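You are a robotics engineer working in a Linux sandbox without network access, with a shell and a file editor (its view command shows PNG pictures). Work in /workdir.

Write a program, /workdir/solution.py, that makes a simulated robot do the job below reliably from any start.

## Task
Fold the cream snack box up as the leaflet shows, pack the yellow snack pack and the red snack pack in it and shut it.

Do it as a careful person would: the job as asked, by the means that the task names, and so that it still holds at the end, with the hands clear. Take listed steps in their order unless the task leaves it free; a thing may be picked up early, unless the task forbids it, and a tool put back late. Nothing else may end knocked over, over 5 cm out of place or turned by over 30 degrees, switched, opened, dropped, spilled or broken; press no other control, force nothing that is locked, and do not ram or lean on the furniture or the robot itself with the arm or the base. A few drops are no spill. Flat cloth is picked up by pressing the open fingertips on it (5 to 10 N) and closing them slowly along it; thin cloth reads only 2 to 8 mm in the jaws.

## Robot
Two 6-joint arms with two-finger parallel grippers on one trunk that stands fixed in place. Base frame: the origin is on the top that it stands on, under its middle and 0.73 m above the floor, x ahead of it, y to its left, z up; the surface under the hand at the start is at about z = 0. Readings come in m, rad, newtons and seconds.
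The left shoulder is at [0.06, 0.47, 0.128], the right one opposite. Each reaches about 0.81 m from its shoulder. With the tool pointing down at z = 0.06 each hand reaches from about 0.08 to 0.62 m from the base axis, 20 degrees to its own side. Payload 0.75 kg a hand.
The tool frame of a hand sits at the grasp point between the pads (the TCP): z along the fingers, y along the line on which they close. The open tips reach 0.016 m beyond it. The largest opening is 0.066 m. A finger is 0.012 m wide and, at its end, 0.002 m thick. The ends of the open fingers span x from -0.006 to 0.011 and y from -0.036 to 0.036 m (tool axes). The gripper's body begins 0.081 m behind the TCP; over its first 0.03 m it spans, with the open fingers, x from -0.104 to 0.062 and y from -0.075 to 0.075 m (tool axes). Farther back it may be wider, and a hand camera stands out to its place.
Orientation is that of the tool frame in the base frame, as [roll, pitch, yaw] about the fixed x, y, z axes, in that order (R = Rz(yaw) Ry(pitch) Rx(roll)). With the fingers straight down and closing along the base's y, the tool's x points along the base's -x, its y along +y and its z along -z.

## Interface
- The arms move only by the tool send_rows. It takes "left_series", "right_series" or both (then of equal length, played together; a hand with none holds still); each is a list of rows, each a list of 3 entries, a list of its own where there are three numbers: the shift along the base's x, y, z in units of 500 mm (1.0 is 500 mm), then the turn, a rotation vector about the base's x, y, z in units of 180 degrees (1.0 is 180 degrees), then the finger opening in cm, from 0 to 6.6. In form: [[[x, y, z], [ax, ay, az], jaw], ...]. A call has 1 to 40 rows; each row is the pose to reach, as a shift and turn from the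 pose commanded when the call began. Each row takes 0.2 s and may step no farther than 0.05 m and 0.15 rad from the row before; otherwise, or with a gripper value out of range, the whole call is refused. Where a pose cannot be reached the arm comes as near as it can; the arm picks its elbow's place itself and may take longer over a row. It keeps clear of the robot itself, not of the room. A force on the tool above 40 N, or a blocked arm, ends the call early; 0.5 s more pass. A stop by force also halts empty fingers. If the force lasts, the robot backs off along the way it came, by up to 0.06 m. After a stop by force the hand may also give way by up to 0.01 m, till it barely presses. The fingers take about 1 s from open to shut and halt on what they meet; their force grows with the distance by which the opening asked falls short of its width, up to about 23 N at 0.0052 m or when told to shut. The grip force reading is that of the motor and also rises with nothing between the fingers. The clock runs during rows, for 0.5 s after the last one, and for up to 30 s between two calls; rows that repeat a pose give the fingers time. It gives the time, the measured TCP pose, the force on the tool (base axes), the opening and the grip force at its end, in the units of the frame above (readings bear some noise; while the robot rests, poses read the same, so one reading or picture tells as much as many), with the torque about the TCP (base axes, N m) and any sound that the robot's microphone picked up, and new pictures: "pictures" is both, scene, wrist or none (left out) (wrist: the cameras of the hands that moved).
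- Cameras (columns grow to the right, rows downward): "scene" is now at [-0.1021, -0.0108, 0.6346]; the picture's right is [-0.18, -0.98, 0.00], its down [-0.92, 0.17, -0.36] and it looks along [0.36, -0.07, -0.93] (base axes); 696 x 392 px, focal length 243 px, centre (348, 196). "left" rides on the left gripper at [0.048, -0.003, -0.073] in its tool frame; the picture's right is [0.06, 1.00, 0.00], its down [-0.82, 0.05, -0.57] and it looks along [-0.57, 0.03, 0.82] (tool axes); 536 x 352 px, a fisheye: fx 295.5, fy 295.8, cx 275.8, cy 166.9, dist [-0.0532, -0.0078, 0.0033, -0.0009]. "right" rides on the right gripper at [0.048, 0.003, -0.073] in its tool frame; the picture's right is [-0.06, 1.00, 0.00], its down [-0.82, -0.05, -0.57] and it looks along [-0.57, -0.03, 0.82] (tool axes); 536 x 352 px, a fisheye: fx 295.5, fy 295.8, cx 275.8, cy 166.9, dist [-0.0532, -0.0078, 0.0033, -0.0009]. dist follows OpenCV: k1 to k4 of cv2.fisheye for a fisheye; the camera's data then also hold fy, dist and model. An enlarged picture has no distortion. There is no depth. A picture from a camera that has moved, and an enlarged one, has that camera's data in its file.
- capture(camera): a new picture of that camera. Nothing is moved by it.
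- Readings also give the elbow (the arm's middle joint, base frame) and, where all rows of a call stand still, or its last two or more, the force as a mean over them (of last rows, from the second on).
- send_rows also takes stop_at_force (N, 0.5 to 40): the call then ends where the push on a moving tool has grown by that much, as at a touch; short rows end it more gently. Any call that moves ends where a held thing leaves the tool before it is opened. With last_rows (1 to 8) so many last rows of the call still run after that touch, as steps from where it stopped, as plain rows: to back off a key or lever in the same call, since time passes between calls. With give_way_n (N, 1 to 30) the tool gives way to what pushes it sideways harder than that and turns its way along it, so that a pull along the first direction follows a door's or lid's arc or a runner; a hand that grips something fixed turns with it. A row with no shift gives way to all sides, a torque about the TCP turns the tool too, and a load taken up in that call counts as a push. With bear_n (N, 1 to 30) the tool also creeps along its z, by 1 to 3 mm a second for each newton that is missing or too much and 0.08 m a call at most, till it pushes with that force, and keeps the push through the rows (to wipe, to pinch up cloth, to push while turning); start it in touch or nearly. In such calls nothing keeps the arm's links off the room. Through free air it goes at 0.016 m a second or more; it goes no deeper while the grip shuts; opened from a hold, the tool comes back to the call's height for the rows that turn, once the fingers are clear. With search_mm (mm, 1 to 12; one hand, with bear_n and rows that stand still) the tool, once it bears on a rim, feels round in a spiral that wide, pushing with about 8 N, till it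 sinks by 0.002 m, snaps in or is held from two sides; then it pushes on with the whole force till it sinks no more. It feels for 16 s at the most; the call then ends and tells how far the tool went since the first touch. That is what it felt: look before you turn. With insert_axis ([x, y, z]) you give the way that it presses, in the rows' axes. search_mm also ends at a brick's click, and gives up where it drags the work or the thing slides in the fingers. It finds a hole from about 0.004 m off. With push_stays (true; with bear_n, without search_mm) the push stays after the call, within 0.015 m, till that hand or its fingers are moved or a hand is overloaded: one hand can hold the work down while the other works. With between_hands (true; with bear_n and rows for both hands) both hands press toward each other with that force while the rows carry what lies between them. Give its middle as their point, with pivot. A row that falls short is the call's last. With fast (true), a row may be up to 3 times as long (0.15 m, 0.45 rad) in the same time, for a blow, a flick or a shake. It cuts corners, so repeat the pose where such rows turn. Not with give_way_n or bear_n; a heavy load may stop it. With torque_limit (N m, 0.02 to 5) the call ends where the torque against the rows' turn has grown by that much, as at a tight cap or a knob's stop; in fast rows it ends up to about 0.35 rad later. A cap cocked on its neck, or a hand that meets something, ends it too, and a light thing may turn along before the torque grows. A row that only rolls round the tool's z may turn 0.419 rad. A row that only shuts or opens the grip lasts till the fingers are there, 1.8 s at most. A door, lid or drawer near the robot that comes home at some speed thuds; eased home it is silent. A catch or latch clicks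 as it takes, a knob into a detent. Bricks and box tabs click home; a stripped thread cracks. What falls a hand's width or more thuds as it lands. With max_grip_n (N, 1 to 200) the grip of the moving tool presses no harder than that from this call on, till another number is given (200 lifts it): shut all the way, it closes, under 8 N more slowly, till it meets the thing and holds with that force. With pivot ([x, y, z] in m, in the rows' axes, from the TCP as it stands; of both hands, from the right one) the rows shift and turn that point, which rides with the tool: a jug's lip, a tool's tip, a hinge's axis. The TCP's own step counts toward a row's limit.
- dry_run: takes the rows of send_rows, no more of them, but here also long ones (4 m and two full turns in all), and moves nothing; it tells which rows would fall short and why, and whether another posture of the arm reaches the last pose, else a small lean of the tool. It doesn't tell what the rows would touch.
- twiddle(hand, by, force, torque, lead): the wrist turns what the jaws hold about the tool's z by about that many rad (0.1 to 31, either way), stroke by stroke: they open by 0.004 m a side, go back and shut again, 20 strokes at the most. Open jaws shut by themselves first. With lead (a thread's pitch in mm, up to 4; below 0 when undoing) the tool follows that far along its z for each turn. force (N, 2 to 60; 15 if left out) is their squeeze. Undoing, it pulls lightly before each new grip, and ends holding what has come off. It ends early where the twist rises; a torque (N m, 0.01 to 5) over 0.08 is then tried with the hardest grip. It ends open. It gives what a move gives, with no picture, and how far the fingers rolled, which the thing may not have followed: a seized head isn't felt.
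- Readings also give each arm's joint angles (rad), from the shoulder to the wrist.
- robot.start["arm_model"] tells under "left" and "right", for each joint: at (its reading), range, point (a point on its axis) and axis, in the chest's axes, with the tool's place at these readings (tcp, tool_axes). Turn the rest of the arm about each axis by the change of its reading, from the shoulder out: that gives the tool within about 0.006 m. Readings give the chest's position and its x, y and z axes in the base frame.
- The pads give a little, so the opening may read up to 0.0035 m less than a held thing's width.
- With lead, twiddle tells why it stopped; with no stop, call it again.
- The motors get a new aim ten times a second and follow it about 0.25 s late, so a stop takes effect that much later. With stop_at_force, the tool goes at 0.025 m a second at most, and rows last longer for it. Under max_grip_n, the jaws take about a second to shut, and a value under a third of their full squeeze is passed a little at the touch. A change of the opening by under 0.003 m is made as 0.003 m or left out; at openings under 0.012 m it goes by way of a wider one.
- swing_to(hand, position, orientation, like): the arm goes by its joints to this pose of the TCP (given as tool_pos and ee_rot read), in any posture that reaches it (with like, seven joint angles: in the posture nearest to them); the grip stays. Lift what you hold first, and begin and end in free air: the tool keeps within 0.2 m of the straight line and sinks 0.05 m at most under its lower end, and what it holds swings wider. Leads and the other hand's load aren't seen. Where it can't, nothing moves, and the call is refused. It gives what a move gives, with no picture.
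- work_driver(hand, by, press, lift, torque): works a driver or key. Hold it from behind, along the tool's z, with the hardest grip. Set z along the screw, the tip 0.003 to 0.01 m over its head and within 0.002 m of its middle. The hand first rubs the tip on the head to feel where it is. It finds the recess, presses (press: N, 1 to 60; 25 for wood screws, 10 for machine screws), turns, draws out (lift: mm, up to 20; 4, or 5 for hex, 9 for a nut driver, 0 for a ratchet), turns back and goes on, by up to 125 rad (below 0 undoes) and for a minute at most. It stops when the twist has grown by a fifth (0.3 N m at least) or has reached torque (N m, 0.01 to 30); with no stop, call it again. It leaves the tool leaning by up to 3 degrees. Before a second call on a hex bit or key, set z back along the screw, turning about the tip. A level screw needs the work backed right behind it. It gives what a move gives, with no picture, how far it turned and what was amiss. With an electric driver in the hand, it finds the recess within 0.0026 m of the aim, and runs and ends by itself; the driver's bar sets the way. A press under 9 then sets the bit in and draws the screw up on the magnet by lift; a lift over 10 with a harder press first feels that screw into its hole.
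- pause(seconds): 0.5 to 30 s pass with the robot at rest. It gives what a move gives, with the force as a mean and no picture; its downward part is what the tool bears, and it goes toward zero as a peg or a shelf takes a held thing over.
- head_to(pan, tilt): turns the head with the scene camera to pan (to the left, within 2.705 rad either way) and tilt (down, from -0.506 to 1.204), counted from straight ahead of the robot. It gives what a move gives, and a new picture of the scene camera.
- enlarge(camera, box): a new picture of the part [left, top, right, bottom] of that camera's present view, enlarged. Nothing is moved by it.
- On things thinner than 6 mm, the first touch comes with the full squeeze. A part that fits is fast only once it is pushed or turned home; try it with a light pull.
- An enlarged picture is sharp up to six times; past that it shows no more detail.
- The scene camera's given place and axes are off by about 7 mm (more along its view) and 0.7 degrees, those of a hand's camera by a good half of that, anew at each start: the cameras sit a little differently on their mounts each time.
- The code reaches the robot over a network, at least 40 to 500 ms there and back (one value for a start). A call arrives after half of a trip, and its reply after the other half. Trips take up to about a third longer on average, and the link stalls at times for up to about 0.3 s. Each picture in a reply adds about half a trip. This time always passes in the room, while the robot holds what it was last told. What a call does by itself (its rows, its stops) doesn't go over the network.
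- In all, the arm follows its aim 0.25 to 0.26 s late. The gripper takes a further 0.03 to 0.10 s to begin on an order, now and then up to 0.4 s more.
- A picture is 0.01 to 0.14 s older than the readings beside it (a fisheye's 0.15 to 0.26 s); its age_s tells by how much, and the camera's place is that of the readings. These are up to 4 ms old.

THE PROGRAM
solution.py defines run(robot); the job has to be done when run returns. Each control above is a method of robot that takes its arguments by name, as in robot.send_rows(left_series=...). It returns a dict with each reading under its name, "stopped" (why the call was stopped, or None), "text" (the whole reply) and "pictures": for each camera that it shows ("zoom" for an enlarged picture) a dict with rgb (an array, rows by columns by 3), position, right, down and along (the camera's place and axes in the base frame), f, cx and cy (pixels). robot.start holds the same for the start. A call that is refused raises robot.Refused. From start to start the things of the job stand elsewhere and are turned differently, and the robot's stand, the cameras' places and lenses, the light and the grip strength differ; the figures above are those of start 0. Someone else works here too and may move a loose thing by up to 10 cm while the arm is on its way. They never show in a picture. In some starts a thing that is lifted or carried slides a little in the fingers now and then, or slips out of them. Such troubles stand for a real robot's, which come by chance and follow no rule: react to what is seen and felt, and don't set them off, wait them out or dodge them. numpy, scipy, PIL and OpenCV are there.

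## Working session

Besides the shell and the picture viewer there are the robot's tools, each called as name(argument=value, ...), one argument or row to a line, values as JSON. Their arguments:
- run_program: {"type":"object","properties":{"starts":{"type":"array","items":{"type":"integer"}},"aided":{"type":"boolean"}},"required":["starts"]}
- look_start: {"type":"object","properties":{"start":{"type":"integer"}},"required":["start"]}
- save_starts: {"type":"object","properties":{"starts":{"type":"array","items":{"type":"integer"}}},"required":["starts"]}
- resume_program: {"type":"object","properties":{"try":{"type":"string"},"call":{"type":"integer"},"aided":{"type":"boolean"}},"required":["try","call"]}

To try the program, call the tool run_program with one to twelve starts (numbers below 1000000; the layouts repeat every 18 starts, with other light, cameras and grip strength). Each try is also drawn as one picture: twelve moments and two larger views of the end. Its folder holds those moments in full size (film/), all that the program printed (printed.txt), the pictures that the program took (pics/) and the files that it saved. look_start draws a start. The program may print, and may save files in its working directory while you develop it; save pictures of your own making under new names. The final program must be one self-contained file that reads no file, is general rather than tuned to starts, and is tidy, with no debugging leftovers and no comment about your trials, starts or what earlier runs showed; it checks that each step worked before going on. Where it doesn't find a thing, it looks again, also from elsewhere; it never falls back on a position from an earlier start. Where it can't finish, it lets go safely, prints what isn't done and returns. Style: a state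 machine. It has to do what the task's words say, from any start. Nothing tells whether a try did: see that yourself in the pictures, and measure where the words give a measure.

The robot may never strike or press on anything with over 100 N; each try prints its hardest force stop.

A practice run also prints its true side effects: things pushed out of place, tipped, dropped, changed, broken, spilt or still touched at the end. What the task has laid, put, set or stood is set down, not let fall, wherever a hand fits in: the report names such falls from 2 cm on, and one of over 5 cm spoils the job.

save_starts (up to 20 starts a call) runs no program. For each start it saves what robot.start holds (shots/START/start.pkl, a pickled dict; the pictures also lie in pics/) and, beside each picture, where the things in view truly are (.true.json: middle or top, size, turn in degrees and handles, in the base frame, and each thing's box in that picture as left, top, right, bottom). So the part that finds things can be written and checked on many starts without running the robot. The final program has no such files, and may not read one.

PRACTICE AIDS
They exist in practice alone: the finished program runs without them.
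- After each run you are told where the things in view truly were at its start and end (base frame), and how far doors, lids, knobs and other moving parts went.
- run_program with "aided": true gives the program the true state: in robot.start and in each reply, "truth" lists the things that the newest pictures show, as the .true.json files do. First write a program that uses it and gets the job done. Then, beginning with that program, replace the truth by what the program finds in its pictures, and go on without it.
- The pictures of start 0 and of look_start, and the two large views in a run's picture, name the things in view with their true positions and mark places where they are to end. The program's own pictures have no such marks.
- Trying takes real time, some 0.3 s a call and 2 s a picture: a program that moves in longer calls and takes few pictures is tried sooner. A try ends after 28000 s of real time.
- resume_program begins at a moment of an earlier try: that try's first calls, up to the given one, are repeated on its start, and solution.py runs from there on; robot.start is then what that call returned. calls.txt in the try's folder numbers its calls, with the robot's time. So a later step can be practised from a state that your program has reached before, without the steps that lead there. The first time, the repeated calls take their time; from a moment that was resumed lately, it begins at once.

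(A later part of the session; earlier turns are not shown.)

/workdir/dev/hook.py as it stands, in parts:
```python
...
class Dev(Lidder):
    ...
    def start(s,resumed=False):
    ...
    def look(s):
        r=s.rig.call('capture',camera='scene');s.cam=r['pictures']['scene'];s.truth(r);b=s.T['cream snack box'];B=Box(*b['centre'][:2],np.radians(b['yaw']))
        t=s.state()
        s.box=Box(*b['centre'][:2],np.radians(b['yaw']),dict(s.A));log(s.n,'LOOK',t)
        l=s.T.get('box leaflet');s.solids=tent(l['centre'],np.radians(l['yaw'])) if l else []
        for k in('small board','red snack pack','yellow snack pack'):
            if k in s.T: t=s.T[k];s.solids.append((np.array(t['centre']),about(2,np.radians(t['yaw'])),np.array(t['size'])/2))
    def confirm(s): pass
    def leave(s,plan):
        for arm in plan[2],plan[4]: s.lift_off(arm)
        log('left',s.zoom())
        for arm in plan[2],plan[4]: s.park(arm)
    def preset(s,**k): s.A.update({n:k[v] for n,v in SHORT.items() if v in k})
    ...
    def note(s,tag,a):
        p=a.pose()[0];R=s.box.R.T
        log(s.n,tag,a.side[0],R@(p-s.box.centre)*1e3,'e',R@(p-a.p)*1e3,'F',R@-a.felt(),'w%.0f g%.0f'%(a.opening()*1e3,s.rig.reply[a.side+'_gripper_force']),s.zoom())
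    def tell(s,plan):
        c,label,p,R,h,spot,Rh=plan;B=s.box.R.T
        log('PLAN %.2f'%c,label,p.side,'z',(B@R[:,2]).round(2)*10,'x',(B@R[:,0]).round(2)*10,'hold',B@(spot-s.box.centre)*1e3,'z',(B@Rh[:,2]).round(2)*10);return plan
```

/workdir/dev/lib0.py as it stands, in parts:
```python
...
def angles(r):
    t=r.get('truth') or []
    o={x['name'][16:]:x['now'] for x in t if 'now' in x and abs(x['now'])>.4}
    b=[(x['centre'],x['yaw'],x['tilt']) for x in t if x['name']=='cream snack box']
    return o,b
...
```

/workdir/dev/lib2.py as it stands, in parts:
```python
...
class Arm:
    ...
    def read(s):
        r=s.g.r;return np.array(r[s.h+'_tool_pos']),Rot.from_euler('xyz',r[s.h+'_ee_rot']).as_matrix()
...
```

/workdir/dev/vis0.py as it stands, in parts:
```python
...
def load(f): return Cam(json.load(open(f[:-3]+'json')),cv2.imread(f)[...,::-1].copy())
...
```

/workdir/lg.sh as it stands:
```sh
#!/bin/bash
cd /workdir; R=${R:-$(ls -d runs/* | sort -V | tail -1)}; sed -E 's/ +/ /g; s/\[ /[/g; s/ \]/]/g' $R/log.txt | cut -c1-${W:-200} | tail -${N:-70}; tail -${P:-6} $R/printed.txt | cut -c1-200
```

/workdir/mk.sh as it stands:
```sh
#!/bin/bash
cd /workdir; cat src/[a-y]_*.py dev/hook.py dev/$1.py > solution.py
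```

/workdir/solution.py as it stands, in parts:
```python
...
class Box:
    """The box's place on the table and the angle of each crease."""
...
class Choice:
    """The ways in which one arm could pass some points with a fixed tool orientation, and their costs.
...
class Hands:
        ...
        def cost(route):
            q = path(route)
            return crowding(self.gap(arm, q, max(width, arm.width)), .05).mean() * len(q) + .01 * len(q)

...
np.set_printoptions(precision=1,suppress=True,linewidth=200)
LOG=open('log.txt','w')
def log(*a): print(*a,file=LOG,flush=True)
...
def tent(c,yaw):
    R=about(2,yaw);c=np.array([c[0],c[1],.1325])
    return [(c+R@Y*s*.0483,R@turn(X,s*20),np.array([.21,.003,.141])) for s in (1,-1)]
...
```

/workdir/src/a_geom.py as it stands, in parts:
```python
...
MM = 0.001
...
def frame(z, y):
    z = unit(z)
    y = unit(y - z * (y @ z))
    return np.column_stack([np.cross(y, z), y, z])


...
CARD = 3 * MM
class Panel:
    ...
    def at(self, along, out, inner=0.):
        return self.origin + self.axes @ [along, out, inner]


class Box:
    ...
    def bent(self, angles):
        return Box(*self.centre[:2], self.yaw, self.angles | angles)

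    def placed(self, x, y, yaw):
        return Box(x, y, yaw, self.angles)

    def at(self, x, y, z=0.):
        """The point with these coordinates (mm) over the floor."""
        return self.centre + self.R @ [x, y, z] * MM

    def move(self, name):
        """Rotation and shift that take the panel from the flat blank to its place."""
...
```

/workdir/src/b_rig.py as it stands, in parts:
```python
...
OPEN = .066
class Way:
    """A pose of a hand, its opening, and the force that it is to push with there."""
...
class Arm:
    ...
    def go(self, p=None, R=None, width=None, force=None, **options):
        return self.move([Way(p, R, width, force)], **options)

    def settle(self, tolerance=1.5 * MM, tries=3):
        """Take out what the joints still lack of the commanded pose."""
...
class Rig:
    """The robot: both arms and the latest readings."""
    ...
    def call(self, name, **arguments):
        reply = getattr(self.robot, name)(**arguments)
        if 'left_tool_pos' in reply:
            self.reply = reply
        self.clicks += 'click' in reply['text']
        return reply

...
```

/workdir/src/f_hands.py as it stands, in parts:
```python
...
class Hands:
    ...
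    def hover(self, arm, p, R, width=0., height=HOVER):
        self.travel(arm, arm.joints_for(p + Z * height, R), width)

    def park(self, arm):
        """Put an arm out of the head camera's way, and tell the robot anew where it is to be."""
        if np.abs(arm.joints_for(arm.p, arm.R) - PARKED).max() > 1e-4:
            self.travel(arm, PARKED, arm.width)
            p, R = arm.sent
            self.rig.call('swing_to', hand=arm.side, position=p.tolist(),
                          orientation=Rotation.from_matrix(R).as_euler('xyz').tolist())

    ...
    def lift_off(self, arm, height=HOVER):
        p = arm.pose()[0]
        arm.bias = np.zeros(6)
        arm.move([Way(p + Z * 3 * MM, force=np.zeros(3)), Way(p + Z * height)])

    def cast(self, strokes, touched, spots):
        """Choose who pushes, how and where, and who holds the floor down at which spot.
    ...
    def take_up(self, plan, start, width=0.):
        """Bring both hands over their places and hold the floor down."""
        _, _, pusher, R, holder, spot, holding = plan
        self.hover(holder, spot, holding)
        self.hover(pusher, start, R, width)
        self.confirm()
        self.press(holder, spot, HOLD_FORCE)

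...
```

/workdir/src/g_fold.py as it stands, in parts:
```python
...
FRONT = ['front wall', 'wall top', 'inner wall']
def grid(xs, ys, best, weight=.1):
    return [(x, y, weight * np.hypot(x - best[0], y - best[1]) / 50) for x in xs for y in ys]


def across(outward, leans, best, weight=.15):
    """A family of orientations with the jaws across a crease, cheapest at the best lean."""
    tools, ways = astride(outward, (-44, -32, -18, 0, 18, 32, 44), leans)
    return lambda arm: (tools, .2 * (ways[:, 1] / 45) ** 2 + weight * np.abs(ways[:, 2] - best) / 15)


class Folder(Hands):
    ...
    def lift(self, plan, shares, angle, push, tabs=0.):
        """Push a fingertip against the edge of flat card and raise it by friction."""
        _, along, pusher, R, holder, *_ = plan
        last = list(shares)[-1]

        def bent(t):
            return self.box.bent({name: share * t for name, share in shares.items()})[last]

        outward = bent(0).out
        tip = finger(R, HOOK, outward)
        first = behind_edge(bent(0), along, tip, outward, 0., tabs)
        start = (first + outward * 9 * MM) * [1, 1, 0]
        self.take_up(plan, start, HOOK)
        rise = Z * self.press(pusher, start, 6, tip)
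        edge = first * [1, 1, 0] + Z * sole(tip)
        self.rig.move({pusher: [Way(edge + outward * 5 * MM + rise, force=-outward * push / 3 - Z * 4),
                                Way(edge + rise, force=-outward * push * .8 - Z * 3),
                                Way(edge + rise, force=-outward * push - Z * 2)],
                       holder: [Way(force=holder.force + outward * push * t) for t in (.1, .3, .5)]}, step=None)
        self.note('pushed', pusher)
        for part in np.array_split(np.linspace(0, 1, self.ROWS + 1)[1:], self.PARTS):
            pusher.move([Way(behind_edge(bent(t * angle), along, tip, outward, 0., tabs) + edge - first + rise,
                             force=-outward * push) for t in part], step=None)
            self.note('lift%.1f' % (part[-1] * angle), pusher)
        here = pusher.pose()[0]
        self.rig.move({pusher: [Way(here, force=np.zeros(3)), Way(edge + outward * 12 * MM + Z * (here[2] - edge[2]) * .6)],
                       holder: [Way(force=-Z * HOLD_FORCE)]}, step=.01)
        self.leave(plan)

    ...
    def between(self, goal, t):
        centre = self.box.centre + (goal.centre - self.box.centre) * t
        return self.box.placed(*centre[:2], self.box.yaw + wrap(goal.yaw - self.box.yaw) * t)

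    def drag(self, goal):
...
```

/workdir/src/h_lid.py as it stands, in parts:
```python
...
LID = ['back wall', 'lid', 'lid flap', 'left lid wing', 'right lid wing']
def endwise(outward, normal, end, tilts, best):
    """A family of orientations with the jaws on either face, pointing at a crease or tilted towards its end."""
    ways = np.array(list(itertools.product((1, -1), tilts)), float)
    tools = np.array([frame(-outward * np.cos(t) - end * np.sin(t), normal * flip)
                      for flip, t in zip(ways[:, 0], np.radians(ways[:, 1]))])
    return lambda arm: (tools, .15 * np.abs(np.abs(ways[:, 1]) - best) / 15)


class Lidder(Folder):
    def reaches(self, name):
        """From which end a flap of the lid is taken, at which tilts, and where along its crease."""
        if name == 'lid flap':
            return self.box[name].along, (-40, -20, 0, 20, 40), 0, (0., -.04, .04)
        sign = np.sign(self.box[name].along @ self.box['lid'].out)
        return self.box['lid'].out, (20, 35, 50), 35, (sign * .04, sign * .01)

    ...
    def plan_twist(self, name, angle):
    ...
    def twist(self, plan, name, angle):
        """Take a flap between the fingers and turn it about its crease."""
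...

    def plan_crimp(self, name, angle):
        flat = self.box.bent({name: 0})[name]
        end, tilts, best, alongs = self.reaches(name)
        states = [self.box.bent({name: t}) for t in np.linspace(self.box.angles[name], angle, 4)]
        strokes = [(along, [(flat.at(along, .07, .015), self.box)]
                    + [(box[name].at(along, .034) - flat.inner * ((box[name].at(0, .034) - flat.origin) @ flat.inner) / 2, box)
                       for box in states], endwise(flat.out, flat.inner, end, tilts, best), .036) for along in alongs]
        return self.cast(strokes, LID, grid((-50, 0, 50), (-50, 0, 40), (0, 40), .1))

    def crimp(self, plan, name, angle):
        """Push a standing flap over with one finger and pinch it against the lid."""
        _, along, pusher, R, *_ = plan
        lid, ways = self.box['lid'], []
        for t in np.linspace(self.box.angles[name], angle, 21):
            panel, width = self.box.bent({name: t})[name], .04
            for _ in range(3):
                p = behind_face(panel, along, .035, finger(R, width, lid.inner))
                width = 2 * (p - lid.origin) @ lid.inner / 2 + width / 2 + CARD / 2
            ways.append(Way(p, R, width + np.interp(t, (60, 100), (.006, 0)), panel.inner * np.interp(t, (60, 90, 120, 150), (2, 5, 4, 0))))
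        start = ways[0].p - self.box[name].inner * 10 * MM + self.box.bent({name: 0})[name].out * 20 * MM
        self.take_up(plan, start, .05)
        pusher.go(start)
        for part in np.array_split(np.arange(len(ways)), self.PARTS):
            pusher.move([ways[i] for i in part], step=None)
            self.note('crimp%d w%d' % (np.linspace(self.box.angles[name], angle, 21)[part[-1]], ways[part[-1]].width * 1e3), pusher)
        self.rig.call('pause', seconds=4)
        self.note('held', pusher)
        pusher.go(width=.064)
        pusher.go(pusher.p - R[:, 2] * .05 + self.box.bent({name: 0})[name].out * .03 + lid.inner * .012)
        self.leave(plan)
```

```bash
cd /workdir; N=50 ./lg.sh
```

```text
1 LOOK LS90 RS90 LF90 RF90 LB89 RB86 F90 T80 I99 B42 L21 P1.5 LW0.7 RW0.5 @228,-59,2 -179/0
6 LOOK LS90 RS90 LF90 RF90 LB89 RB86 F90 T80 I99 B42 L21 P1.5 LW0.7 RW0.5 @228,-59,2 -179/0
PLAN 0.03 -0.04 right z [-8.2 -2.5 -5.1] x [-5.7 3.8 7.3] hold [0. 0. 3.] z [0.6 2.5 -9.7]
12 taken r [104.9 180.5 143.4] e [1.4 0.9 -0.5] F [-0.7 1.1 -0.5] w6 g0 B42 L21 P1.5 RW0.5 @228,-59,1 -179/0
14 twist21 r [104.5 176.4 146.1] e [1.9 1.3 0.] F [-0.7 -2.2 0.3] w6 g4 B43 L20 P1.4 RW9.5 @228,-59,1 -179/0
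16 twist47 r [100. 170.6 148.6] e [1. 0.2 0.1] F [1.8 -0.7 0.7] w5 g9 B44 L20 P1.3 RW40 @228,-59,1 -179/0
18 twist73 r [96.8 167.2 149.7] e [3.2 -0.5 -0.2] F [-1.5 -2.8 1.4] w7 g4 B43 L20 P1.3 RW61 @228,-59,1 -179/0
20 twist99 r [90.5 167.5 150.4] e [3.2 0.2 0.3] F [-3.2 -2.9 -0.1] w6 g3 B43 L20 P1.3 RW88 @228,-59,1 -179/0
22 twist125 r [84.5 168.9 150.1] e [3. -0.4 1.1] F [-1.2 1.1 -0.3] w6 g3 B43 L20 P1.3 RW114 @228,-59,1 -179/0
left B42 L20 P1.3 RW65 @228,-59,2 -179/0
36 LOOK B42 L20 P1.3 LW0.7 RW65 @228,-59,2 -179/0
PLAN 0.17 -0.01 right z [-9.4 -1.6 -3.] x [-3.4 4.3 8.3] hold [-0. 40. 3.] z [0.6 2.5 -9.7]
44 crimp84 w38 r [94.3 153.2 123.6] e [-2.5 1.1 -0.7] F [-2.2 0.6 1.1] w37 g0 B53 L22 P1.3 RW67 @228,-59,1 -179/0
46 crimp103 w36 r [88.4 151.5 122.4] e [3.2 -0.4 -2.1] F [-6.5 0.8 0.5] w37 g0 B56 L23 P1.3 RW65 @229,-59,1 -178/0
48 crimp122 w32 r [72. 155.8 122.6] e [-2.1 2.5 -1.1] F [-1.9 1.3 1.] w34 g0 B56 L24 P1.3 RW65 @230,-59,1 -178/0
50 crimp141 w26 r [64.6 156.8 121.] e [0. 0.4 -1.1] F [-2.1 0.8 1.7] w26 g0 B55 L24 P1.3 RW65 @230,-59,1 -178/0
52 crimp160 w16 r [58. 160.9 118.4] e [0.3 0.1 -1.5] F [-0.8 1.9 1.] w16 g0 B52 L24 P1.2 RW65 @230,-59,1 -178/0
54 held r [57.7 161.3 118.4] e [0. 0.5 -1.5] F [-0.5 1.6 1.6] w16 g0 B52 L24 P1.2 RW65 @230,-59,1 -178/0
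left B42 L21 P1.1 RW65 @230,-59,2 -178/0
68 LOOK B42 L21 P1.1 LW0.7 RW65 @230,-59,2 -178/0
PLAN 28.63 0.04 left z [8.2 -2.6 -5.1] x [5.7 3.8 7.2] hold [50. -0. 3.] z [-1.9 -1.7 -9.7]
TEXT 72 left hand out of reach, approached as far as the arm can: row 15 (row 15: joint 5 at its end (1 is at the shoulder); short by 0.016 m and 0.052 rad)
  File "solution.py", line 270, in move
    return self.rig.move({self: ways}, **options)
           ~~~~~~~~~~~~~^^^^^^^^^^^^^^^^^^^^^^^^^
  File "solution.py", line 330, in move
    raise Retry(stop)
<run_path>.Retry: a pose was out of reach
```

```bash
cd /workdir; python - <<'E'
s=open('src/h_lid.py').read()
s=s.replace("return self.box['lid'].out, (20, 35, 50), 35, (sign * .04, sign * .01)","return self.box['lid'].out, (35, 50, 62, 74), 40, (sign * .04,)")
a=s.index("    def plan_crimp")
s=s[:a]+'''    def plan_crimp(self, name, angle):
        flat = self.box.bent({name: 0})[name]
        end, *_, alongs = self.reaches(name)
        states = [self.box.bent({name: t}) for t in np.linspace(self.box.angles[name], angle, 4)]
        strokes = [(along, [(flat.at(along, out, inner), box) for out, inner, box in zip(
            (.04, .005, -.022, -.036), (.015, .015, .013, .007), states)],
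            endwise(flat.out, flat.inner, end, (74, 86), 80), .036) for along in alongs]
        return self.cast(strokes, LID, grid((-50, 0, 50), (-50, 0, 40), (0, 40), .1))

    def crimp(self, plan, name, angle):
        """Push a standing wing over with the side of one finger and pinch it against the lid."""
        _, along, pusher, R, *_ = plan
        flat = self.box.bent({name: 0})[name]

        def way(out, gap, width, force):
            return Way(flat.at(along, out, width / 2 - gap), R, width, -flat.out * force)

        first = flat.high[1] * np.cos(np.radians(self.box.angles[name])) + .026
        self.take_up(plan, way(first, .004, .038, 0).p + Z * .02, .038)
        pusher.move([way(first, .004, .038, 0)])
        self.note('beside', pusher)
        for args in (first - .012, .004, .038, 2), (.012, .003, .038, 5), (0, .002, .036, 5), (-.014, .002, .033, 5), \\
                (-.026, .002, .028, 3), (-.036, .002, .021, 1), (-.038, .002, .016, 0):
            pusher.move([way(*args)], step=.004)
            self.note('crimp%s' % (args,), pusher)
        self.rig.call('pause', seconds=4)
        self.note('held', pusher)
        pusher.move([way(-.03, .004, .06, 0), way(.03, .004, .06, 0)])
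        self.leave(plan)
'''
open('src/h_lid.py','w').write(s)
E
cat > dev/e33.py <<'E'
def run(robot):
    f=Dev(Rig(robot));f.preset(LS=90,RS=90,LF=90,RF=90,LB=88,RB=86,F=90,T=80,I=99,B=42,L=21,RW=65);f.start(True)
    f.HIDE='LB RB LF RF LS RS F T I'.split();f.PARTS=3;f.ZY=130
    name='right lid wing';f.crimp(f.tell(f.plan_crimp(name,160)),name,160);f.look()
    name='left lid wing';p=f.tell(f.plan_twist(name,125))
    if p[0]>2.5: f.drag(f.box.placed(.19,-.09,np.radians(170)));f.look();p=f.tell(f.plan_twist(name,125))
    f.twist(p,name,125);f.look()
    f.crimp(f.tell(f.plan_crimp(name,160)),name,160);f.look()
E
./mk.sh e33
```

```text
(no output)
```

resume_program(
  try="058_start6",
  call=616,
  aided=true,
)

```text
start 6: the program crashed; ended at 1247 s after 59 calls; force stops 0; side effects: order box is still touched; picture: runs/059_start6/film.png
truly, at the start (base frame, m): cream snack box middle [0.135, -0.14, 0.002], turned -180.0 degrees; yellow snack pack middle [0.164, 0.227, 0.02], turned -94.0 degrees; cream snack box inside top [0.135, -0.142, 0.003], turned -180.0 degrees; red snack pack middle [0.16, 0.133, 0.02], turned -90.0 degrees; box leaflet middle [0.461, -0.215, 0.133], turned -86.0 degrees; cream snack box left side middle [0.255, -0.139, 0.002], turned to 0.0 degrees (shut 90.0, open 0.0); cream snack box left back ear middle [0.255, -0.251, 0.002], turned to 0.0 degrees (shut 90.0, open 0.0); cream snack box left front ear middle [0.254, -0.027, 0.002], turned to -0.0 degrees (shut 90.0, open 0.0); small board middle [0.162, 0.18, 0.005], turned -92.0 degrees; cream snack box back wall middle [0.135, -0.252, 0.002], turned to -0.0 degrees (shut 90.0, open 0.0); cream snack box front wall middle [0.135, -0.028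, 0.002], turned to -0.0 degrees (shut 90.0, open 0.0); cream snack box inner wall middle [0.134, 0.03, 0.002], turned to -0.0 degrees (shut 90.0, open 0.0); cream snack box left lid wing middle [0.245, -0.362, 0.002], turned to 0.0 degrees (shut 90.0, open 0.0); cream snack box wall top middle [0.135, 0.001, 0.002], turned to -0.0 degrees (shut 90.0, open 0.0); cream snack box lid middle [0.136, -0.359, 0.002], turned to 0.0 degrees (shut 90.0, open 0.0); cream snack box right side middle [0.015, -0.14, 0.002], turned to 0.0 degrees (shut 90.0, open 0.0)
truly, at the end (base frame, m): cream snack box middle [0.201, -0.084, 0.001], turned -179.0 degrees; yellow snack pack middle [0.164, 0.227, 0.02], turned -94.0 degrees; cream snack box inside top [0.201, -0.085, 0.003], turned -179.0 degrees; red snack pack middle [0.16, 0.133, 0.02], turned -90.0 degrees; cream snack box inner wall middle [0.199, -0.004, 0.029], turned to 99.3 degrees (shut 90.0, open 0.0); cream snack box front wall middle [0.198, 0.003, 0.027], turned to 89.5 degrees (shut 90.0, open 0.0); cream snack box wall top middle [0.198, 0.0, 0.053], turned to 79.8 degrees (shut 90.0, open 0.0); cream snack box left side middle [0.295, -0.081, 0.027], turned to 89.5 degrees (shut 90.0, open 0.0); cream snack box right side middle [0.107, -0.086, 0.027], turned to 90.5 degrees (shut 90.0, open 0.0); cream snack box right front ear middle [0.134, -0.002, 0.027], turned to 89.6 degrees (shut 90.0, open 0.0); cream snack box left back ear middle [0.268, -0.167, 0.027], turned to 86.6 degrees (shut 90.0, open 0.0); cream snack box back wall middle [0.203, -0.19, 0.018], turned to 39.3 degrees (shut 90.0, open 0.0); cream snack box right back ear middle [0.138, -0.17, 0.027], turned to 86.9 degrees (shut 90.0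, open 0.0); cream snack box lid flap middle [0.206, -0.305, 0.191], turned to 1.2 degrees (shut 90.0, open 0.0); cream snack box left lid wing middle [0.314, -0.251, 0.106], turned to 0.6 degrees (shut 90.0, open 0.0); cream snack box lid middle [0.205, -0.252, 0.103], turned to 19.2 degrees (shut 90.0, open 0.0)
truly, parts that move: cream snack box left side turns from 90 (shut) to 0 (open) degrees: 0 at the start, 0 to 89.6 on the way, 89.5 at the end; cream snack box left back ear turns from 90 (shut) to 0 (open) degrees: 0 at the start, 0 to 88.6 on the way, 86.6 at the end; cream snack box left front ear turns from 90 (shut) to 0 (open) degrees: -0 at the start, -0 to 89.6 on the way, 89.6 at the end; cream snack box back wall turns from 90 (shut) to 0 (open) degrees: -0 at the start, -0 to 43.5 on the way, 39.3 at the end; cream snack box front wall turns from 90 (shut) to 0 (open) degrees: -0 at the start, -0 to 89.5 on the way, 89.5 at the end; cream snack box inner wall turns from 90 (shut) to 0 (open) degrees: -0 at the start, -0 to 99.3 on the way, 99.3 at the end; cream snack box left lid wing turns from 90 (shut) to 0 (open) degrees: 0 at the start, 0 to 0.7 on the way, 0.6 at the end; cream snack box wall top turns from 90 (shut) to 0 (open) degrees: -0 at the start, -0 to 79.8 on the way, 79.8 at the end
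Traceback (most recent call last):
  File "solution.py", line 1024, in run
    f.twist(p,name,125);f.look()
    ~~~~~~~^^^^^^^^^^^^
  File "solution.py", line 914, in twist
    pusher.move([way(now, .04, .06), way(now, .04), way(now, .006)])
    ~~~~~~~~~~~^^^^^^^^^^^^^^^^^^^^^^^^^^^^^^^^^^^^^^^^^^^^^^^^^^^^^
  File "solution.py", line 270, in move
    return self.rig.move({self: ways}, **options)
           ~~~~~~~~~~~~~^^^^^^^^^^^^^^^^^^^^^^^^^
  File "solution.py", line 330, in move
    raise Retry(stop)
<run_path>.Retry: a pose was out of reach
```

```bash
cd /workdir; N=50 ./lg.sh
```

```text
1 LOOK LS90 RS90 LF90 RF90 LB89 RB86 F90 T80 I99 B42 L20 P1.3 LW0.7 RW65 @228,-59,2 -179/0
6 LOOK LS90 RS90 LF90 RF90 LB89 RB86 F90 T80 I99 B42 L20 P1.3 LW0.7 RW65 @228,-59,2 -179/0
PLAN 2.91 -0.04 right z [-0.7 -4.6 -8.8] x [10. -0.3 -0.6] hold [-0. 40. 3.] z [0.6 2.5 -9.7]
12 beside r [135.3 167.2 150.8] e [1.6 -0.5 0.8] F [-0.3 -0.4 -1.2] w38 g0 B42 L20 P1.3 RW65 @228,-59,1 -179/0
14 crimp(np.float64(0.032130323428676014), 0.004, 0.038, 2) r [120.1 167. 150.6] e [-1.5 -0.7 0.6] F [-1.1 -1.5 1.1] w38 g0 B42 L20 P1.3 RW65 @228,-59,1 -179/0
16 crimp(0.012, 0.003, 0.038, 5) r [99. 166.3 153.1] e [-2.5 -0.5 2.5] F [-3.4 -0.5 1.2] w38 g0 B41 L20 P1.3 RW86 @228,-59,1 -179/0
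18 crimp(0, 0.002, 0.036, 5) r [91.5 166.6 152.6] e [2. -0.2 2.] F [-6.4 -2.9 -0.1] w36 g2 B40 L23 P1.3 RW94 @229,-59,1 -178/0
20 crimp(-0.014, 0.002, 0.033, 5) r [79.4 166.7 152.7] e [3.9 -1.4 2.8] F [-10.2 -3.4 -1.9] w34 g2 B38 L27 P1.3 RW96 @233,-58,1 -176/0
22 crimp(-0.026, 0.002, 0.028, 3) r [70.1 168.6 151.4] e [6.6 -1.7 2.8] F [-9.3 -3.1 -1.5] w30 g3 B35 L32 P1.3 RW99 @236,-57,1 -174/0
24 crimp(-0.036, 0.002, 0.021, 1) r [61.6 170.7 149.3] e [8.1 -2.8 2.2] F [-10.4 -4.2 -3.1] w23 g6 B33 L35 P1.3 RW103 @238,-56,1 -172/0
26 crimp(-0.038, 0.002, 0.016, 0) r [59.5 171.8 148.4] e [8. -3.8 2.5] F [-6.9 -2.7 -4.6] w18 g5 B32 L37 P1.3 RW106 @239,-56,1 -171/0
28 held r [57.8 173. 147.6] e [6.3 -2.6 1.7] F [-5.3 -1.6 -5.7] w18 g4 B32 L37 P1.3 RW106 @239,-56,1 -171/0
left B42 L21 RW65 @238,-55,2 -171/0
40 LOOK B42 L21 P1.3 LW0.7 RW65 @238,-55,2 -171/0
PLAN 21.23 0.04 right z [4.7 -4. -7.9] x [-8.8 -2.2 -4.1] hold [0. 0. 3.] z [0. 0. -10.]
53 LOOK B39 L19 P1.2 LW0.6 RW65 @201,-84,2 -179/0
PLAN 12.85 0.04 right z [2.8 -5. -8.2] x [-9.6 -1.5 -2.3] hold [0. 0. 3.] z [1.9 1.8 -9.7]
TEXT 59 right hand out of reach, approached as far as the arm can: row 3 (row 3: joint 6 at its end (1 is at the shoulder); short by 0.008 m and 0.0 rad)
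  File "solution.py", line 270, in move
    return self.rig.move({self: ways}, **options)
           ~~~~~~~~~~~~~^^^^^^^^^^^^^^^^^^^^^^^^^
  File "solution.py", line 330, in move
    raise Retry(stop)
<run_path>.Retry: a pose was out of reach
```

```bash
cd /workdir
cat > dev/off.py <<'E'
import pickle,types
exec(open('solution.py').read().split('def run(robot)')[0].replace("open('log.txt','w')","__import__('sys').stdout"))
def make(n=6):
    r=types.SimpleNamespace(start=pickle.load(open(f'shots/{n}/start.pkl','rb')));f=Dev(Rig(r));return f
TRAY=dict(zip(['left side','right side','left front ear','right front ear','left back ear','right back ear','front wall','wall top','inner wall'],[90,90,90,90,88,88,90,80,100]))
E
cat > dev/o1.py <<'E'
exec(open('dev/off.py').read())
f=make();f.solids=tent((.461,-.215),np.radians(-86))
def cast(strokes,touched,spots):
    return min((Choice(a,keys,tools,w,f.solids,touched,c,keep=3).cost[0],a.side[0]) for a in f.rig.arms for l,keys,fam,w in strokes for tools,c in [fam(a)])
f.cast=cast
for L in (21,40):
  for yaw in (120,150,180,210):
    for x,y in ((.17,-.2),(.17,-.1),(.17,-.02),(.22,-.15),(.22,-.05)):
        f.box=Box(x,y,np.radians(yaw),TRAY|{'back wall':42,'lid':L})
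        print(L,yaw,x,y,*['%.1f%s'%f.plan_twist(n,140) for n in ('left lid wing','right lid wing','lid flap')],end=' | ')
    print()
E
python dev/o1.py
```

```text
21 120 0.17 -0.2 24.3l 5.4r 2.8r | 21 120 0.17 -0.1 5.5r 10.9r 3.6r | 21 120 0.17 -0.02 3.6r 26.4r 3.4r | 21 120 0.22 -0.15 5.6r 5.2r 6.0r | 21 120 0.22 -0.05 3.3r 29.5r 5.5r | 
21 150 0.17 -0.2 6.5r 5.2r 19.1r | 21 150 0.17 -0.1 2.7r 5.2r 12.9r | 21 150 0.17 -0.02 2.6r 5.7r 15.3r | 21 150 0.22 -0.15 3.8r 4.8r 12.0l | 21 150 0.22 -0.05 2.7r 5.2r 9.4l | 
21 180 0.17 -0.2 5.7r 14.3r 6.6r | 21 180 0.17 -0.1 6.9r 2.7r 11.0r | 21 180 0.17 -0.02 8.3r 2.6r 15.5l | 21 180 0.22 -0.15 20.1l 5.3r 6.5r | 21 180 0.22 -0.05 17.1r 2.6r 10.8r | 
21 210 0.17 -0.2 8.9l 6.4r 1.1r | 21 210 0.17 -0.1 13.6l 5.3r 2.6r | 21 210 0.17 -0.02 17.5l 3.3r 4.4r | 21 210 0.22 -0.15 18.8l 5.2r 0.9r | 21 210 0.22 -0.05 22.4l 3.8r 1.7r | 
40 120 0.17 -0.2 5.2r 5.2r 8.7r | 40 120 0.17 -0.1 3.5r 35.4l 8.5r | 40 120 0.17 -0.02 5.2r 16.6l 6.7r | 40 120 0.22 -0.15 2.8r 8.4r 11.7r | 40 120 0.22 -0.05 5.2r 33.5l 8.7r | 
40 150 0.17 -0.2 5.2r 5.2r 21.5r | 40 150 0.17 -0.1 3.2r 5.3r 11.9l | 40 150 0.17 -0.02 5.2r 24.3r 9.2l | 40 150 0.22 -0.15 5.2r 5.2r 17.6l | 40 150 0.22 -0.05 5.2r 5.2r 9.2l | 
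40 180 0.17 -0.2 5.5r 5.2r 13.8r | 40 180 0.17 -0.1 6.2r 3.1r 10.3l | 40 180 0.17 -0.02 7.0r 5.2r 9.3l | 40 180 0.22 -0.15 8.8l 2.7r 14.9r | 40 180 0.22 -0.05 9.0l 5.2r 9.3l | 
40 210 0.17 -0.2 8.8l 6.2r 6.5r | 40 210 0.17 -0.1 9.5l 3.7r 7.8r | 40 210 0.17 -0.02 19.5l 5.2r 8.0r | 40 210 0.22 -0.15 12.5l 4.7r 6.5r | 40 210 0.22 -0.05 19.6l 5.5r 6.1r | 
```

```bash
cd /workdir; python - <<'E'
s=open('src/h_lid.py').read()
a=s.index("        first = flat.high[1]");b=s.index("        self.rig.call('pause', seconds=4)\n        self.note('held'")
s=s[:a]+'''        first = flat.high[1] * np.cos(np.radians(self.box.angles[name])) + .026
        self.take_up(plan, way(first, .004, .04, 0).p + Z * .02, .04)
        self.rig.move({pusher: [way(first, .004, .04, 0)], holder: [Way(force=-Z * 27)]})
        self.note('beside', pusher)
        self.note('holder', holder)
        for args in (.018, .004, .04, 2), (.008, .003, .039, 5), (-.002, .003, .039, 7), (-.014, .002, .037, 7), \\
                (-.026, .002, .034, 5), (-.034, .002, .028, 2), (-.038, .002, .016, 0):
            self.rig.move({pusher: [way(*args)], holder: [Way(force=flat.out * args[3] - Z * 27)]}, step=.004)
            self.note('crimp%s' % (args,), pusher)
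'''+s[b:]
s=s.replace('''        _, along, pusher, R, *_ = plan
        flat =''','''        _, along, pusher, R, holder, *_ = plan
        flat =''')
s+='''
    def carry(self, goal):
        """Slide the box by one of its walls."""
        states = [self.between(goal, t) for t in (0, .5, 1)]
        best = (np.inf,)
        for arm, name, along in itertools.product(self.rig.arms, ('front wall', 'left side', 'right side'), (0, -.05, .05)):
            tools, cost = across(-self.box[name].inner, (-10, 0, 10), 0)(arm)
            inset = .0034 * (name == 'front wall')
            choice = Choice(arm, [(box[name].at(along, .03, inset), box, box.R @ self.box.R.T) for box in states],
                            tools, .03, self.solids, FRONT + [name], cost + 2 * abs(along), keep=1)
            if choice.cost[0] < best[0]:
                best = choice.cost[0], arm, name, (along, .03, inset), choice.tools[0]
        _, arm, name, grip, R = best
        self.hover(arm, self.box[name].at(*grip), R, .04)
        self.confirm()
        arm.go(self.box[name].at(*grip))
        arm.settle()
        arm.go(width=0.)
        arm.move([Way(box[name].at(*grip), box.R @ self.box.R.T @ R) for box in (self.between(goal, t) for t in np.linspace(0, 1, 16))])
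        arm.settle()
        arm.go(width=.03)
        self.box = goal
        self.lift_off(arm)
        self.park(arm)
'''
open('src/h_lid.py','w').write(s)
E
cat > dev/e33.py <<'E'
def run(robot):
    f=Dev(Rig(robot));f.preset(LS=90,RS=90,LF=90,RF=90,LB=88,RB=86,F=90,T=80,I=99,B=42,L=21,RW=65);f.start(True)
    f.HIDE='LB RB LF RF LS RS F T I'.split();f.PARTS=3;f.ZY=130
    name='right lid wing';f.crimp(f.tell(f.plan_crimp(name,160)),name,160);f.look()
    f.carry(f.box.placed(.19,-.08,np.radians(148)));f.look()
    name='left lid wing';p=f.tell(f.plan_twist(name,125))
    f.twist(p,name,125);f.look()
    f.crimp(f.tell(f.plan_crimp(name,160)),name,160);f.look()
E
./mk.sh e33
```

```text
(no output)
```

resume_program(
  try="058_start6",
  call=616,
  aided=true,
)

```text
start 6: the program ran to its end; ended at 1309 s after 110 calls; force stops 0; side effects: none; picture: runs/060_start6/film.png
truly, at the start (base frame, m): cream snack box middle [0.135, -0.14, 0.002], turned -180.0 degrees; yellow snack pack middle [0.164, 0.227, 0.02], turned -94.0 degrees; cream snack box inside top [0.135, -0.142, 0.003], turned -180.0 degrees; red snack pack middle [0.16, 0.133, 0.02], turned -90.0 degrees; box leaflet middle [0.461, -0.215, 0.133], turned -86.0 degrees; cream snack box left side middle [0.255, -0.139, 0.002], turned to 0.0 degrees (shut 90.0, open 0.0); cream snack box left back ear middle [0.255, -0.251, 0.002], turned to 0.0 degrees (shut 90.0, open 0.0); cream snack box left front ear middle [0.254, -0.027, 0.002], turned to -0.0 degrees (shut 90.0, open 0.0); small board middle [0.162, 0.18, 0.005], turned -92.0 degrees; cream snack box back wall middle [0.135, -0.252, 0.002], turned to -0.0 degrees (shut 90.0, open 0.0); cream snack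 box front wall middle [0.135, -0.028, 0.002], turned to -0.0 degrees (shut 90.0, open 0.0); cream snack box inner wall middle [0.134, 0.03, 0.002], turned to -0.0 degrees (shut 90.0, open 0.0); cream snack box left lid wing middle [0.245, -0.362, 0.002], turned to 0.0 degrees (shut 90.0, open 0.0); cream snack box wall top middle [0.135, 0.001, 0.002], turned to -0.0 degrees (shut 90.0, open 0.0); cream snack box lid middle [0.136, -0.359, 0.002], turned to 0.0 degrees (shut 90.0, open 0.0); cream snack box right side middle [0.015, -0.14, 0.002], turned to 0.0 degrees (shut 90.0, open 0.0)
truly, at the end (base frame, m): cream snack box middle [0.179, -0.079, 0.002], turned 139.0 degrees; yellow snack pack middle [0.164, 0.227, 0.02], turned -94.0 degrees; cream snack box inside top [0.178, -0.08, 0.003], turned 139.0 degrees; red snack pack middle [0.16, 0.133, 0.02], turned -90.0 degrees; box leaflet middle [0.461, -0.215, 0.133], turned -86.0 degrees; cream snack box left lid wing middle [0.155, -0.257, 0.117], turned to 63.7 degrees (shut 90.0, open 0.0); cream snack box lid flap middle [0.039, -0.24, 0.196], turned to 1.1 degrees (shut 90.0, open 0.0)
truly, parts that move: cream snack box left side turns from 90 (shut) to 0 (open) degrees: 0 at the start, 0 to 89.5 on the way, 89.5 at the end; cream snack box left back ear turns from 90 (shut) to 0 (open) degrees: 0 at the start, 0 to 88.6 on the way, 88.5 at the end; cream snack box left front ear turns from 90 (shut) to 0 (open) degrees: -0 at the start, -0 to 89.6 on the way, 89.6 at the end; cream snack box back wall turns from 90 (shut) to 0 (open) degrees: -0 at the start, -0 to 42.2 on the way, 39.7 at the end; cream snack box front wall turns from 90 (shut) to 0 (open) degrees: -0 at the start, -0 to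 89.6 on the way, 89.5 at the end; cream snack box inner wall turns from 90 (shut) to 0 (open) degrees: -0 at the start, -0 to 100.5 on the way, 99.4 at the end; cream snack box left lid wing turns from 90 (shut) to 0 (open) degrees: 0 at the start, 0 to 112.3 on the way, 63.7 at the end; cream snack box wall top turns from 90 (shut) to 0 (open) degrees: -0 at the start, -0 to 79.9 on the way, 79.6 at the end
```

```bash
cd /workdir; N=50 ./lg.sh
```

```text
1 LOOK LS90 RS90 LF90 RF90 LB89 RB86 F90 T80 I99 B42 L20 P1.3 LW0.7 RW65 @228,-59,2 -179/0
6 LOOK LS90 RS90 LF90 RF90 LB89 RB86 F90 T80 I99 B42 L20 P1.3 LW0.7 RW65 @228,-59,2 -179/0
PLAN 2.91 -0.04 right z [-0.7 -4.6 -8.8] x [10. -0.3 -0.6] hold [-0. 40. 3.] z [0.6 2.5 -9.7]
12 beside r [136. 165.6 153.4] e [2.4 -1.1 2.9] F [-0.4 -0.5 -1.4] w40 g0 B42 L20 P1.3 RW65 @228,-59,1 -179/0
13 holder l [3.3 39.5 1.4] e [3.3 -0.5 -3.2] F [1.8 -2.8 -29.1] w0 g16 B42 L20 P1.3 RW65 @228,-59,1 -179/0
15 crimp(0.018, 0.004, 0.04, 2) r [108. 165.3 152.] e [0.5 -1.4 1.5] F [-2.4 -1.2 0.7] w40 g0 B41 L20 P1.3 RW73 @228,-59,1 -179/0
17 crimp(0.008, 0.003, 0.039, 5) r [95.4 165.5 152.7] e [-2.1 -0.8 1.9] F [-3.7 -1.4 0.4] w40 g6 B41 L20 P1.3 RW90 @228,-59,1 -179/0
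19 crimp(-0.002, 0.003, 0.039, 7) r [93.3 164.8 152.2] e [5.8 -1.6 1.5] F [-12.8 -4. -2.6] w41 g7 B40 L22 P1.3 RW92 @228,-59,1 -178/0
!! 21 stopped in row 3 (right hand): the held thing left the tool; the commanded pose is now the measured one
22 crimp(-0.014, 0.002, 0.037, 7) r [78.4 163.8 155.6] e [2.9 -2.6 4.8] F [-9.2 -2.9 0.3] w35 g0 B41 L25 P1.3 RW96 @231,-58,1 -174/0
24 crimp(-0.026, 0.002, 0.034, 5) r [67.7 163.1 156.6] e [4.2 -4.6 6.6] F [-10.5 -3.1 -1.9] w35 g1 B40 L28 P1.3 RW65 @231,-57,1 -172/0
26 crimp(-0.034, 0.002, 0.028, 2) r [61.7 164.8 155.5] e [6.2 -5.5 6.8] F [-9.4 -4.5 -2.9] w28 g0 B39 L31 P1.3 RW63 @232,-56,1 -170/0
28 crimp(-0.038, 0.002, 0.016, 0) r [58.6 170.3 150.8] e [7.1 -5.3 4.9] F [-6.7 -1.5 -3.7] w16 g3 B36 L35 P1.3 RW43 @233,-56,1 -170/0
30 held r [56.6 172.1 150.2] e [5.1 -3.6 4.3] F [-3.2 -2. -3.5] w15 g2 B36 L34 P1.3 RW43 @233,-55,1 -169/0
left B41 L21 RW52 @233,-55,2 -169/0
42 LOOK B41 L21 P1.2 LW0.7 RW52 @233,-55,2 -169/0
55 LOOK B41 L20 P1.2 LW0.6 RW52 @186,-77,2 148/0
PLAN 0.07 0.04 right z [8.2 -2.7 -5.1] x [5.7 4. 7.1] hold [0. 0. 3.] z [-0.7 2.5 -9.7]
59 taken r [-103.6 184.7 140.5] e [-0.1 1.1 -0.7] F [2. 0.6 -0.2] w5 g0 B40 L20 P1.2 LW0.6 @186,-77,1 148/0
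61 twist42 r [-102.4 175.9 145.7] e [-2.5 0.3 0.] F [-0.3 -1.2 1.5] w8 g6 B42 L20 P1.2 LW28 @186,-77,1 148/0
63 twist83 r [-93.8 171.6 148.5] e [-2.7 0. 0.6] F [1.5 -1.4 0.9] w7 g4 B41 L19 P1.2 LW70 @186,-77,1 148/0
65 twist125 r [-82.1 173.6 147.1] e [-0.6 -0.1 0.4] F [-0.1 3. 1.] w7 g4 B40 L19 P1.2 LW112 @186,-77,1 148/0
left B40 L19 P1.2 LW64 @186,-76,2 148/0
77 LOOK B40 L19 P1.2 LW64 RW52 @186,-76,2 148/0
PLAN 2.91 0.04 right z [0.7 -5. -8.6] x [-10. -0.4 -0.6] hold [0. 40. 3.] z [-0.5 2.5 -9.7]
82 beside r [-134. 173.4 150.4] e [0.5 0.3 3.] F [0.2 0.1 -1.4] w40 g0 B40 L19 P1.2 LW64 @186,-76,1 148/0
83 holder l [5. 43.1 1.9] e [5. 3.1 -2.7] F [0.3 -1.5 -28.9] w0 g18 B40 L19 P1.2 LW64 @186,-76,1 148/0
85 crimp(0.018, 0.004, 0.04, 2) r [-106.2 173.2 148.8] e [1.3 0.1 1.4] F [1.6 1.2 -1.] w40 g0 B40 L19 P1.2 LW64 @186,-76,1 148/0
87 crimp(0.008, 0.003, 0.039, 5) r [-94.3 172.4 148.6] e [3.2 -0.3 0.9] F [0.2 0.8 -0.4] w40 g0 B40 L19 P1.2 LW64 @186,-76,1 148/0
89 crimp(-0.002, 0.003, 0.039, 7) r [-91.4 172.5 148.7] e [-3.9 -0.1 1.1] F [8. -0.4 -2.4] w40 g0 B39 L21 P1.2 LW64 @186,-76,1 147/0
91 crimp(-0.014, 0.002, 0.037, 7) r [-83.5 172.7 149.2] e [-8. 0.1 1.6] F [12.3 -2.8 -5.1] w37 g0 B34 L30 P1.2 LW64 @185,-77,1 145/0
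93 crimp(-0.026, 0.002, 0.034, 5) r [-74.2 173.5 149.6] e [-10.7 -0.4 2.8] F [13.3 -4.8 -5.4] w34 g1 B32 L35 P1.2 LW64 @183,-78,1 142/0
95 crimp(-0.034, 0.002, 0.028, 2) r [-68.3 174.8 148.7] e [-12.8 -1.7 3.4] F [12.7 -2.6 -5.6] w28 g1 B30 L39 P1.2 LW61 @182,-78,1 141/0
97 crimp(-0.038, 0.002, 0.016, 0) r [-64.8 180.8 144.5] e [-13.3 -0.9 2.2] F [12.2 -4.9 -8.2] w19 g16 B26 L44 P1.2 LW48 @180,-78,1 140/0
99 held r [-62.1 181.4 144.2] e [-10.6 -0.3 1.9] F [9. -3.8 -5.2] w19 g13 B25 L45 P1.2 LW48 @179,-78,1 139/0
left B40 L22 LW64 RW52 @179,-79,2 139/0
110 LOOK B40 L22 P1.1 LW64 RW52 @179,-79,2 139/0
```

```bash
cd /workdir; python - <<'E'
s=open('src/h_lid.py').read()
a=s.index("    def plan_crimp");b=s.index("    def carry")
s=s[:a]+'''    def crimping(self, name, angle, flip=1):
        """Poses and openings that keep one pad on a standing flap's edge and the other behind the lid."""
        box = self.box.bent({'back wall': self.box.angles['back wall'] + 5})
        flat, now, ways = box.bent({name: 0})[name], self.box.angles[name], []
        end = box['lid'].out
        along = np.sign(flat.along @ end) * .039
        for t in np.linspace(now, angle, 17):
            b = np.radians(np.interp(t, (50, 65, 100, 118), (48, 52, 76, 90)))
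            line, side = flat.out * np.cos(b) + flat.inner * np.sin(b), flat.out * np.sin(b) - flat.inner * np.cos(b)
            edge = box.bent({name: t})[name].at(0, flat.high[1], -CARD / 2) - flat.origin
            rim = max(edge @ side - 10 * MM, -.032)
            front = edge @ line if rim < edge @ side else (rim * np.tan(np.radians(t)) - CARD / 2 / np.cos(np.radians(t)))
            back = (rim * np.cos(b) - CARD / 2) / np.sin(b)
            ways.append(Way(flat.at(along, 0) + side * (rim + 6 * MM) + line * (front + back) / 2,
                            frame(-end - side * .36, line * flip), front - back))
        return ways

    def plan_crimp(self, name, angle):
        ways = self.crimping(name, angle)[::4]
        states = [self.box.bent({name: t}) for t in np.linspace(self.box.angles[name], angle, len(ways))]
        keys = [(way.p, box, way.R @ ways[0].R.T) for way, box in zip(ways, states)]
        tools = np.array([ways[0].R, ways[0].R * [-1, -1, 1]])
        return self.cast([(None, keys, lambda arm: (tools, 0.), .05)], LID, grid((-50, 0, 50), (-50, 0, 40), (0, 40), .1))

    def crimp(self, plan, name, angle):
        """Take a standing flap's edge and the lid between the pads, and roll it over while they close."""
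        _, _, pusher, R, holder, *_ = plan
        lid = self.box['lid']
        ways = self.crimping(name, angle, np.sign(R[:, 1] @ lid.inner))
        start = ways[0].p + R[:, 1] * np.sign(R[:, 1] @ lid.inner) * (OPEN - ways[0].width) / 2
        above = start + lid.out * .028
        self.take_up(plan, above + lid.out * .05 - lid.inner * .024, OPEN)
        pusher.move([Way(above + lid.out * .05 - lid.inner * .024), Way(above - lid.inner * .024), Way(above)])
        self.note('behind', pusher)
        pusher.move([Way(start)], step=.01)
        self.note('astride', pusher)
        for part in np.array_split(np.arange(len(ways)), 8):
            pusher.move([ways[i] for i in part], step=None)
            self.note('crimp%d w%d' % (np.linspace(self.box.angles[name], angle, 17)[part[-1]], ways[part[-1]].width * 1e3), pusher)
        self.rig.call('pause', seconds=4)
        self.note('held', pusher)
        pusher.go(width=.02)
        pusher.move([Way(pusher.p + lid.inner * .012, width=OPEN), Way(pusher.p + lid.inner * .012 + lid.out * .08)])
        self.leave(plan)

'''+s[b:]
open('src/h_lid.py','w').write(s)
E
./mk.sh e33
```

```text
(no output)
```

resume_program(
  try="058_start6",
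  call=616,
  aided=true,
)

```text
start 6: the program crashed; ended at 1252 s after 74 calls; force stops 0; side effects: order box is still touched; picture: runs/061_start6/film.png
truly, at the start (base frame, m): cream snack box middle [0.135, -0.14, 0.002], turned -180.0 degrees; yellow snack pack middle [0.164, 0.227, 0.02], turned -94.0 degrees; cream snack box inside top [0.135, -0.142, 0.003], turned -180.0 degrees; red snack pack middle [0.16, 0.133, 0.02], turned -90.0 degrees; box leaflet middle [0.461, -0.215, 0.133], turned -86.0 degrees; cream snack box left side middle [0.255, -0.139, 0.002], turned to 0.0 degrees (shut 90.0, open 0.0); cream snack box left back ear middle [0.255, -0.251, 0.002], turned to 0.0 degrees (shut 90.0, open 0.0); cream snack box left front ear middle [0.254, -0.027, 0.002], turned to -0.0 degrees (shut 90.0, open 0.0); small board middle [0.162, 0.18, 0.005], turned -92.0 degrees; cream snack box back wall middle [0.135, -0.252, 0.002], turned to -0.0 degrees (shut 90.0, open 0.0); cream snack box front wall middle [0.135, -0.028, 0.002], turned to -0.0 degrees (shut 90.0, open 0.0); cream snack box inner wall middle [0.134, 0.03, 0.002], turned to -0.0 degrees (shut 90.0, open 0.0); cream snack box left lid wing middle [0.245, -0.362, 0.002], turned to 0.0 degrees (shut 90.0, open 0.0); cream snack box wall top middle [0.135, 0.001, 0.002], turned to -0.0 degrees (shut 90.0, open 0.0); cream snack box lid middle [0.136, -0.359, 0.002], turned to 0.0 degrees (shut 90.0, open 0.0); cream snack box right side middle [0.015, -0.14, 0.002], turned to 0.0 degrees (shut 90.0, open 0.0)
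truly, at the end (base frame, m): cream snack box middle [0.187, -0.076, 0.001], turned 147.0 degrees; yellow snack pack middle [0.164, 0.227, 0.02], turned -94.0 degrees; red snack pack middle [0.16, 0.133, 0.02], turned -90.0 degrees; cream snack box inner wall middle [0.23, -0.009, 0.029], turned to 99.5 degrees (shut 90.0, open 0.0); cream snack box front wall middle [0.234, -0.003, 0.027], turned to 89.5 degrees (shut 90.0, open 0.0); cream snack box wall top middle [0.232, -0.006, 0.053], turned to 79.6 degrees (shut 90.0, open 0.0); cream snack box right side middle [0.108, -0.025, 0.027], turned to 90.5 degrees (shut 90.0, open 0.0); cream snack box left side middle [0.266, -0.127, 0.027], turned to 89.5 degrees (shut 90.0, open 0.0); cream snack box back wall middle [0.13, -0.164, 0.019], turned to 43.5 degrees (shut 90.0, open 0.0); cream snack box left back ear middle [0.197, -0.182, 0.027], turned to 88.4 degrees (shut 90.0, open 0.0); cream snack box right back ear middle [0.087, -0.112, 0.027], turned to 87.2 degrees (shut 90.0, open 0.0); cream snack box left lid wing middle [0.191, -0.251, 0.121], turned to 64.8 degrees (shut 90.0, open 0.0); cream snack box lid flap middle [0.077, -0.247, 0.202], turned to 1.2 degrees (shut 90.0, open 0.0); cream snack box lid middle [0.101, -0.21, 0.11], turned to 20.5 degrees (shut 90.0, open 0.0); cream snack box right lid wing middle [0.027, -0.145, 0.121], turned to 65.0 degrees (shut 90.0, open 0.0); small board middle [0.162, 0.18, 0.005], turned -92.0 degrees
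truly, parts that move: cream snack box left side turns from 90 (shut) to 0 (open) degrees: 0 at the start, 0 to 89.5 on the way, 89.5 at the end; cream snack box left back ear turns from 90 (shut) to 0 (open) degrees: 0 at the start, 0 to 88.6 on the way, 88.4 at the end; cream snack box left front ear turns from 90 (shut) to 0 (open) degrees: -0 at the start, -0 to 89.6 on the way, 89.6 at the end; cream snack box back wall turns from 90 (shut) to 0 (open) degrees: -0 at the start, -0 to 50.1 on the way, 43.5 at the end; cream snack box front wall turns from 90 (shut) to 0 (open) degrees: -0 at the start, -0 to 89.7 on the way, 89.5 at the end; cream snack box inner wall turns from 90 (shut) to 0 (open) degrees: -0 at the start, -0 to 100.6 on the way, 99.5 at the end; cream snack box left lid wing turns from 90 (shut) to 0 (open) degrees: 0 at the start, 0 to 113.8 on the way, 64.8 at the end; cream snack box wall top turns from 90 (shut) to 0 (open) degrees: -0 at the start, -0 to 79.9 on the way, 79.6 at the end
Traceback (most recent call last):
  File "solution.py", line 1063, in run
    f.twist(p,name,125);f.look()
    ~~~~~~~^^^^^^^^^^^^
  File "solution.py", line 923, in twist
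    self.leave(plan)
    ~~~~~~~~~~^^^^^^
  File "solution.py", line 1042, in leave
    for arm in plan[2],plan[4]: s.lift_off(arm)
                                ~~~~~~~~~~^^^^^
  File "solution.py", line 581, in lift_off
    arm.move([Way(p + Z * 3 * MM, force=np.zeros(3)), Way(p + Z * height)])
    ~~~~~~~~^^^^^^^^^^^^^^^^^^^^^^^^^^^^^^^^^^^^^^^^^^^^^^^^^^^^^^^^^^^^^^^
  File "solution.py", line 270, in move
    return self.rig.move({self: ways}, **options)
           ~~~~~~~~~~~~~^^^^^^^^^^^^^^^^^^^^^^^^^
  File "solution.py", line 330, in move
    raise Retry(stop)
<run_path>.Retry: a pose was out of reach
```

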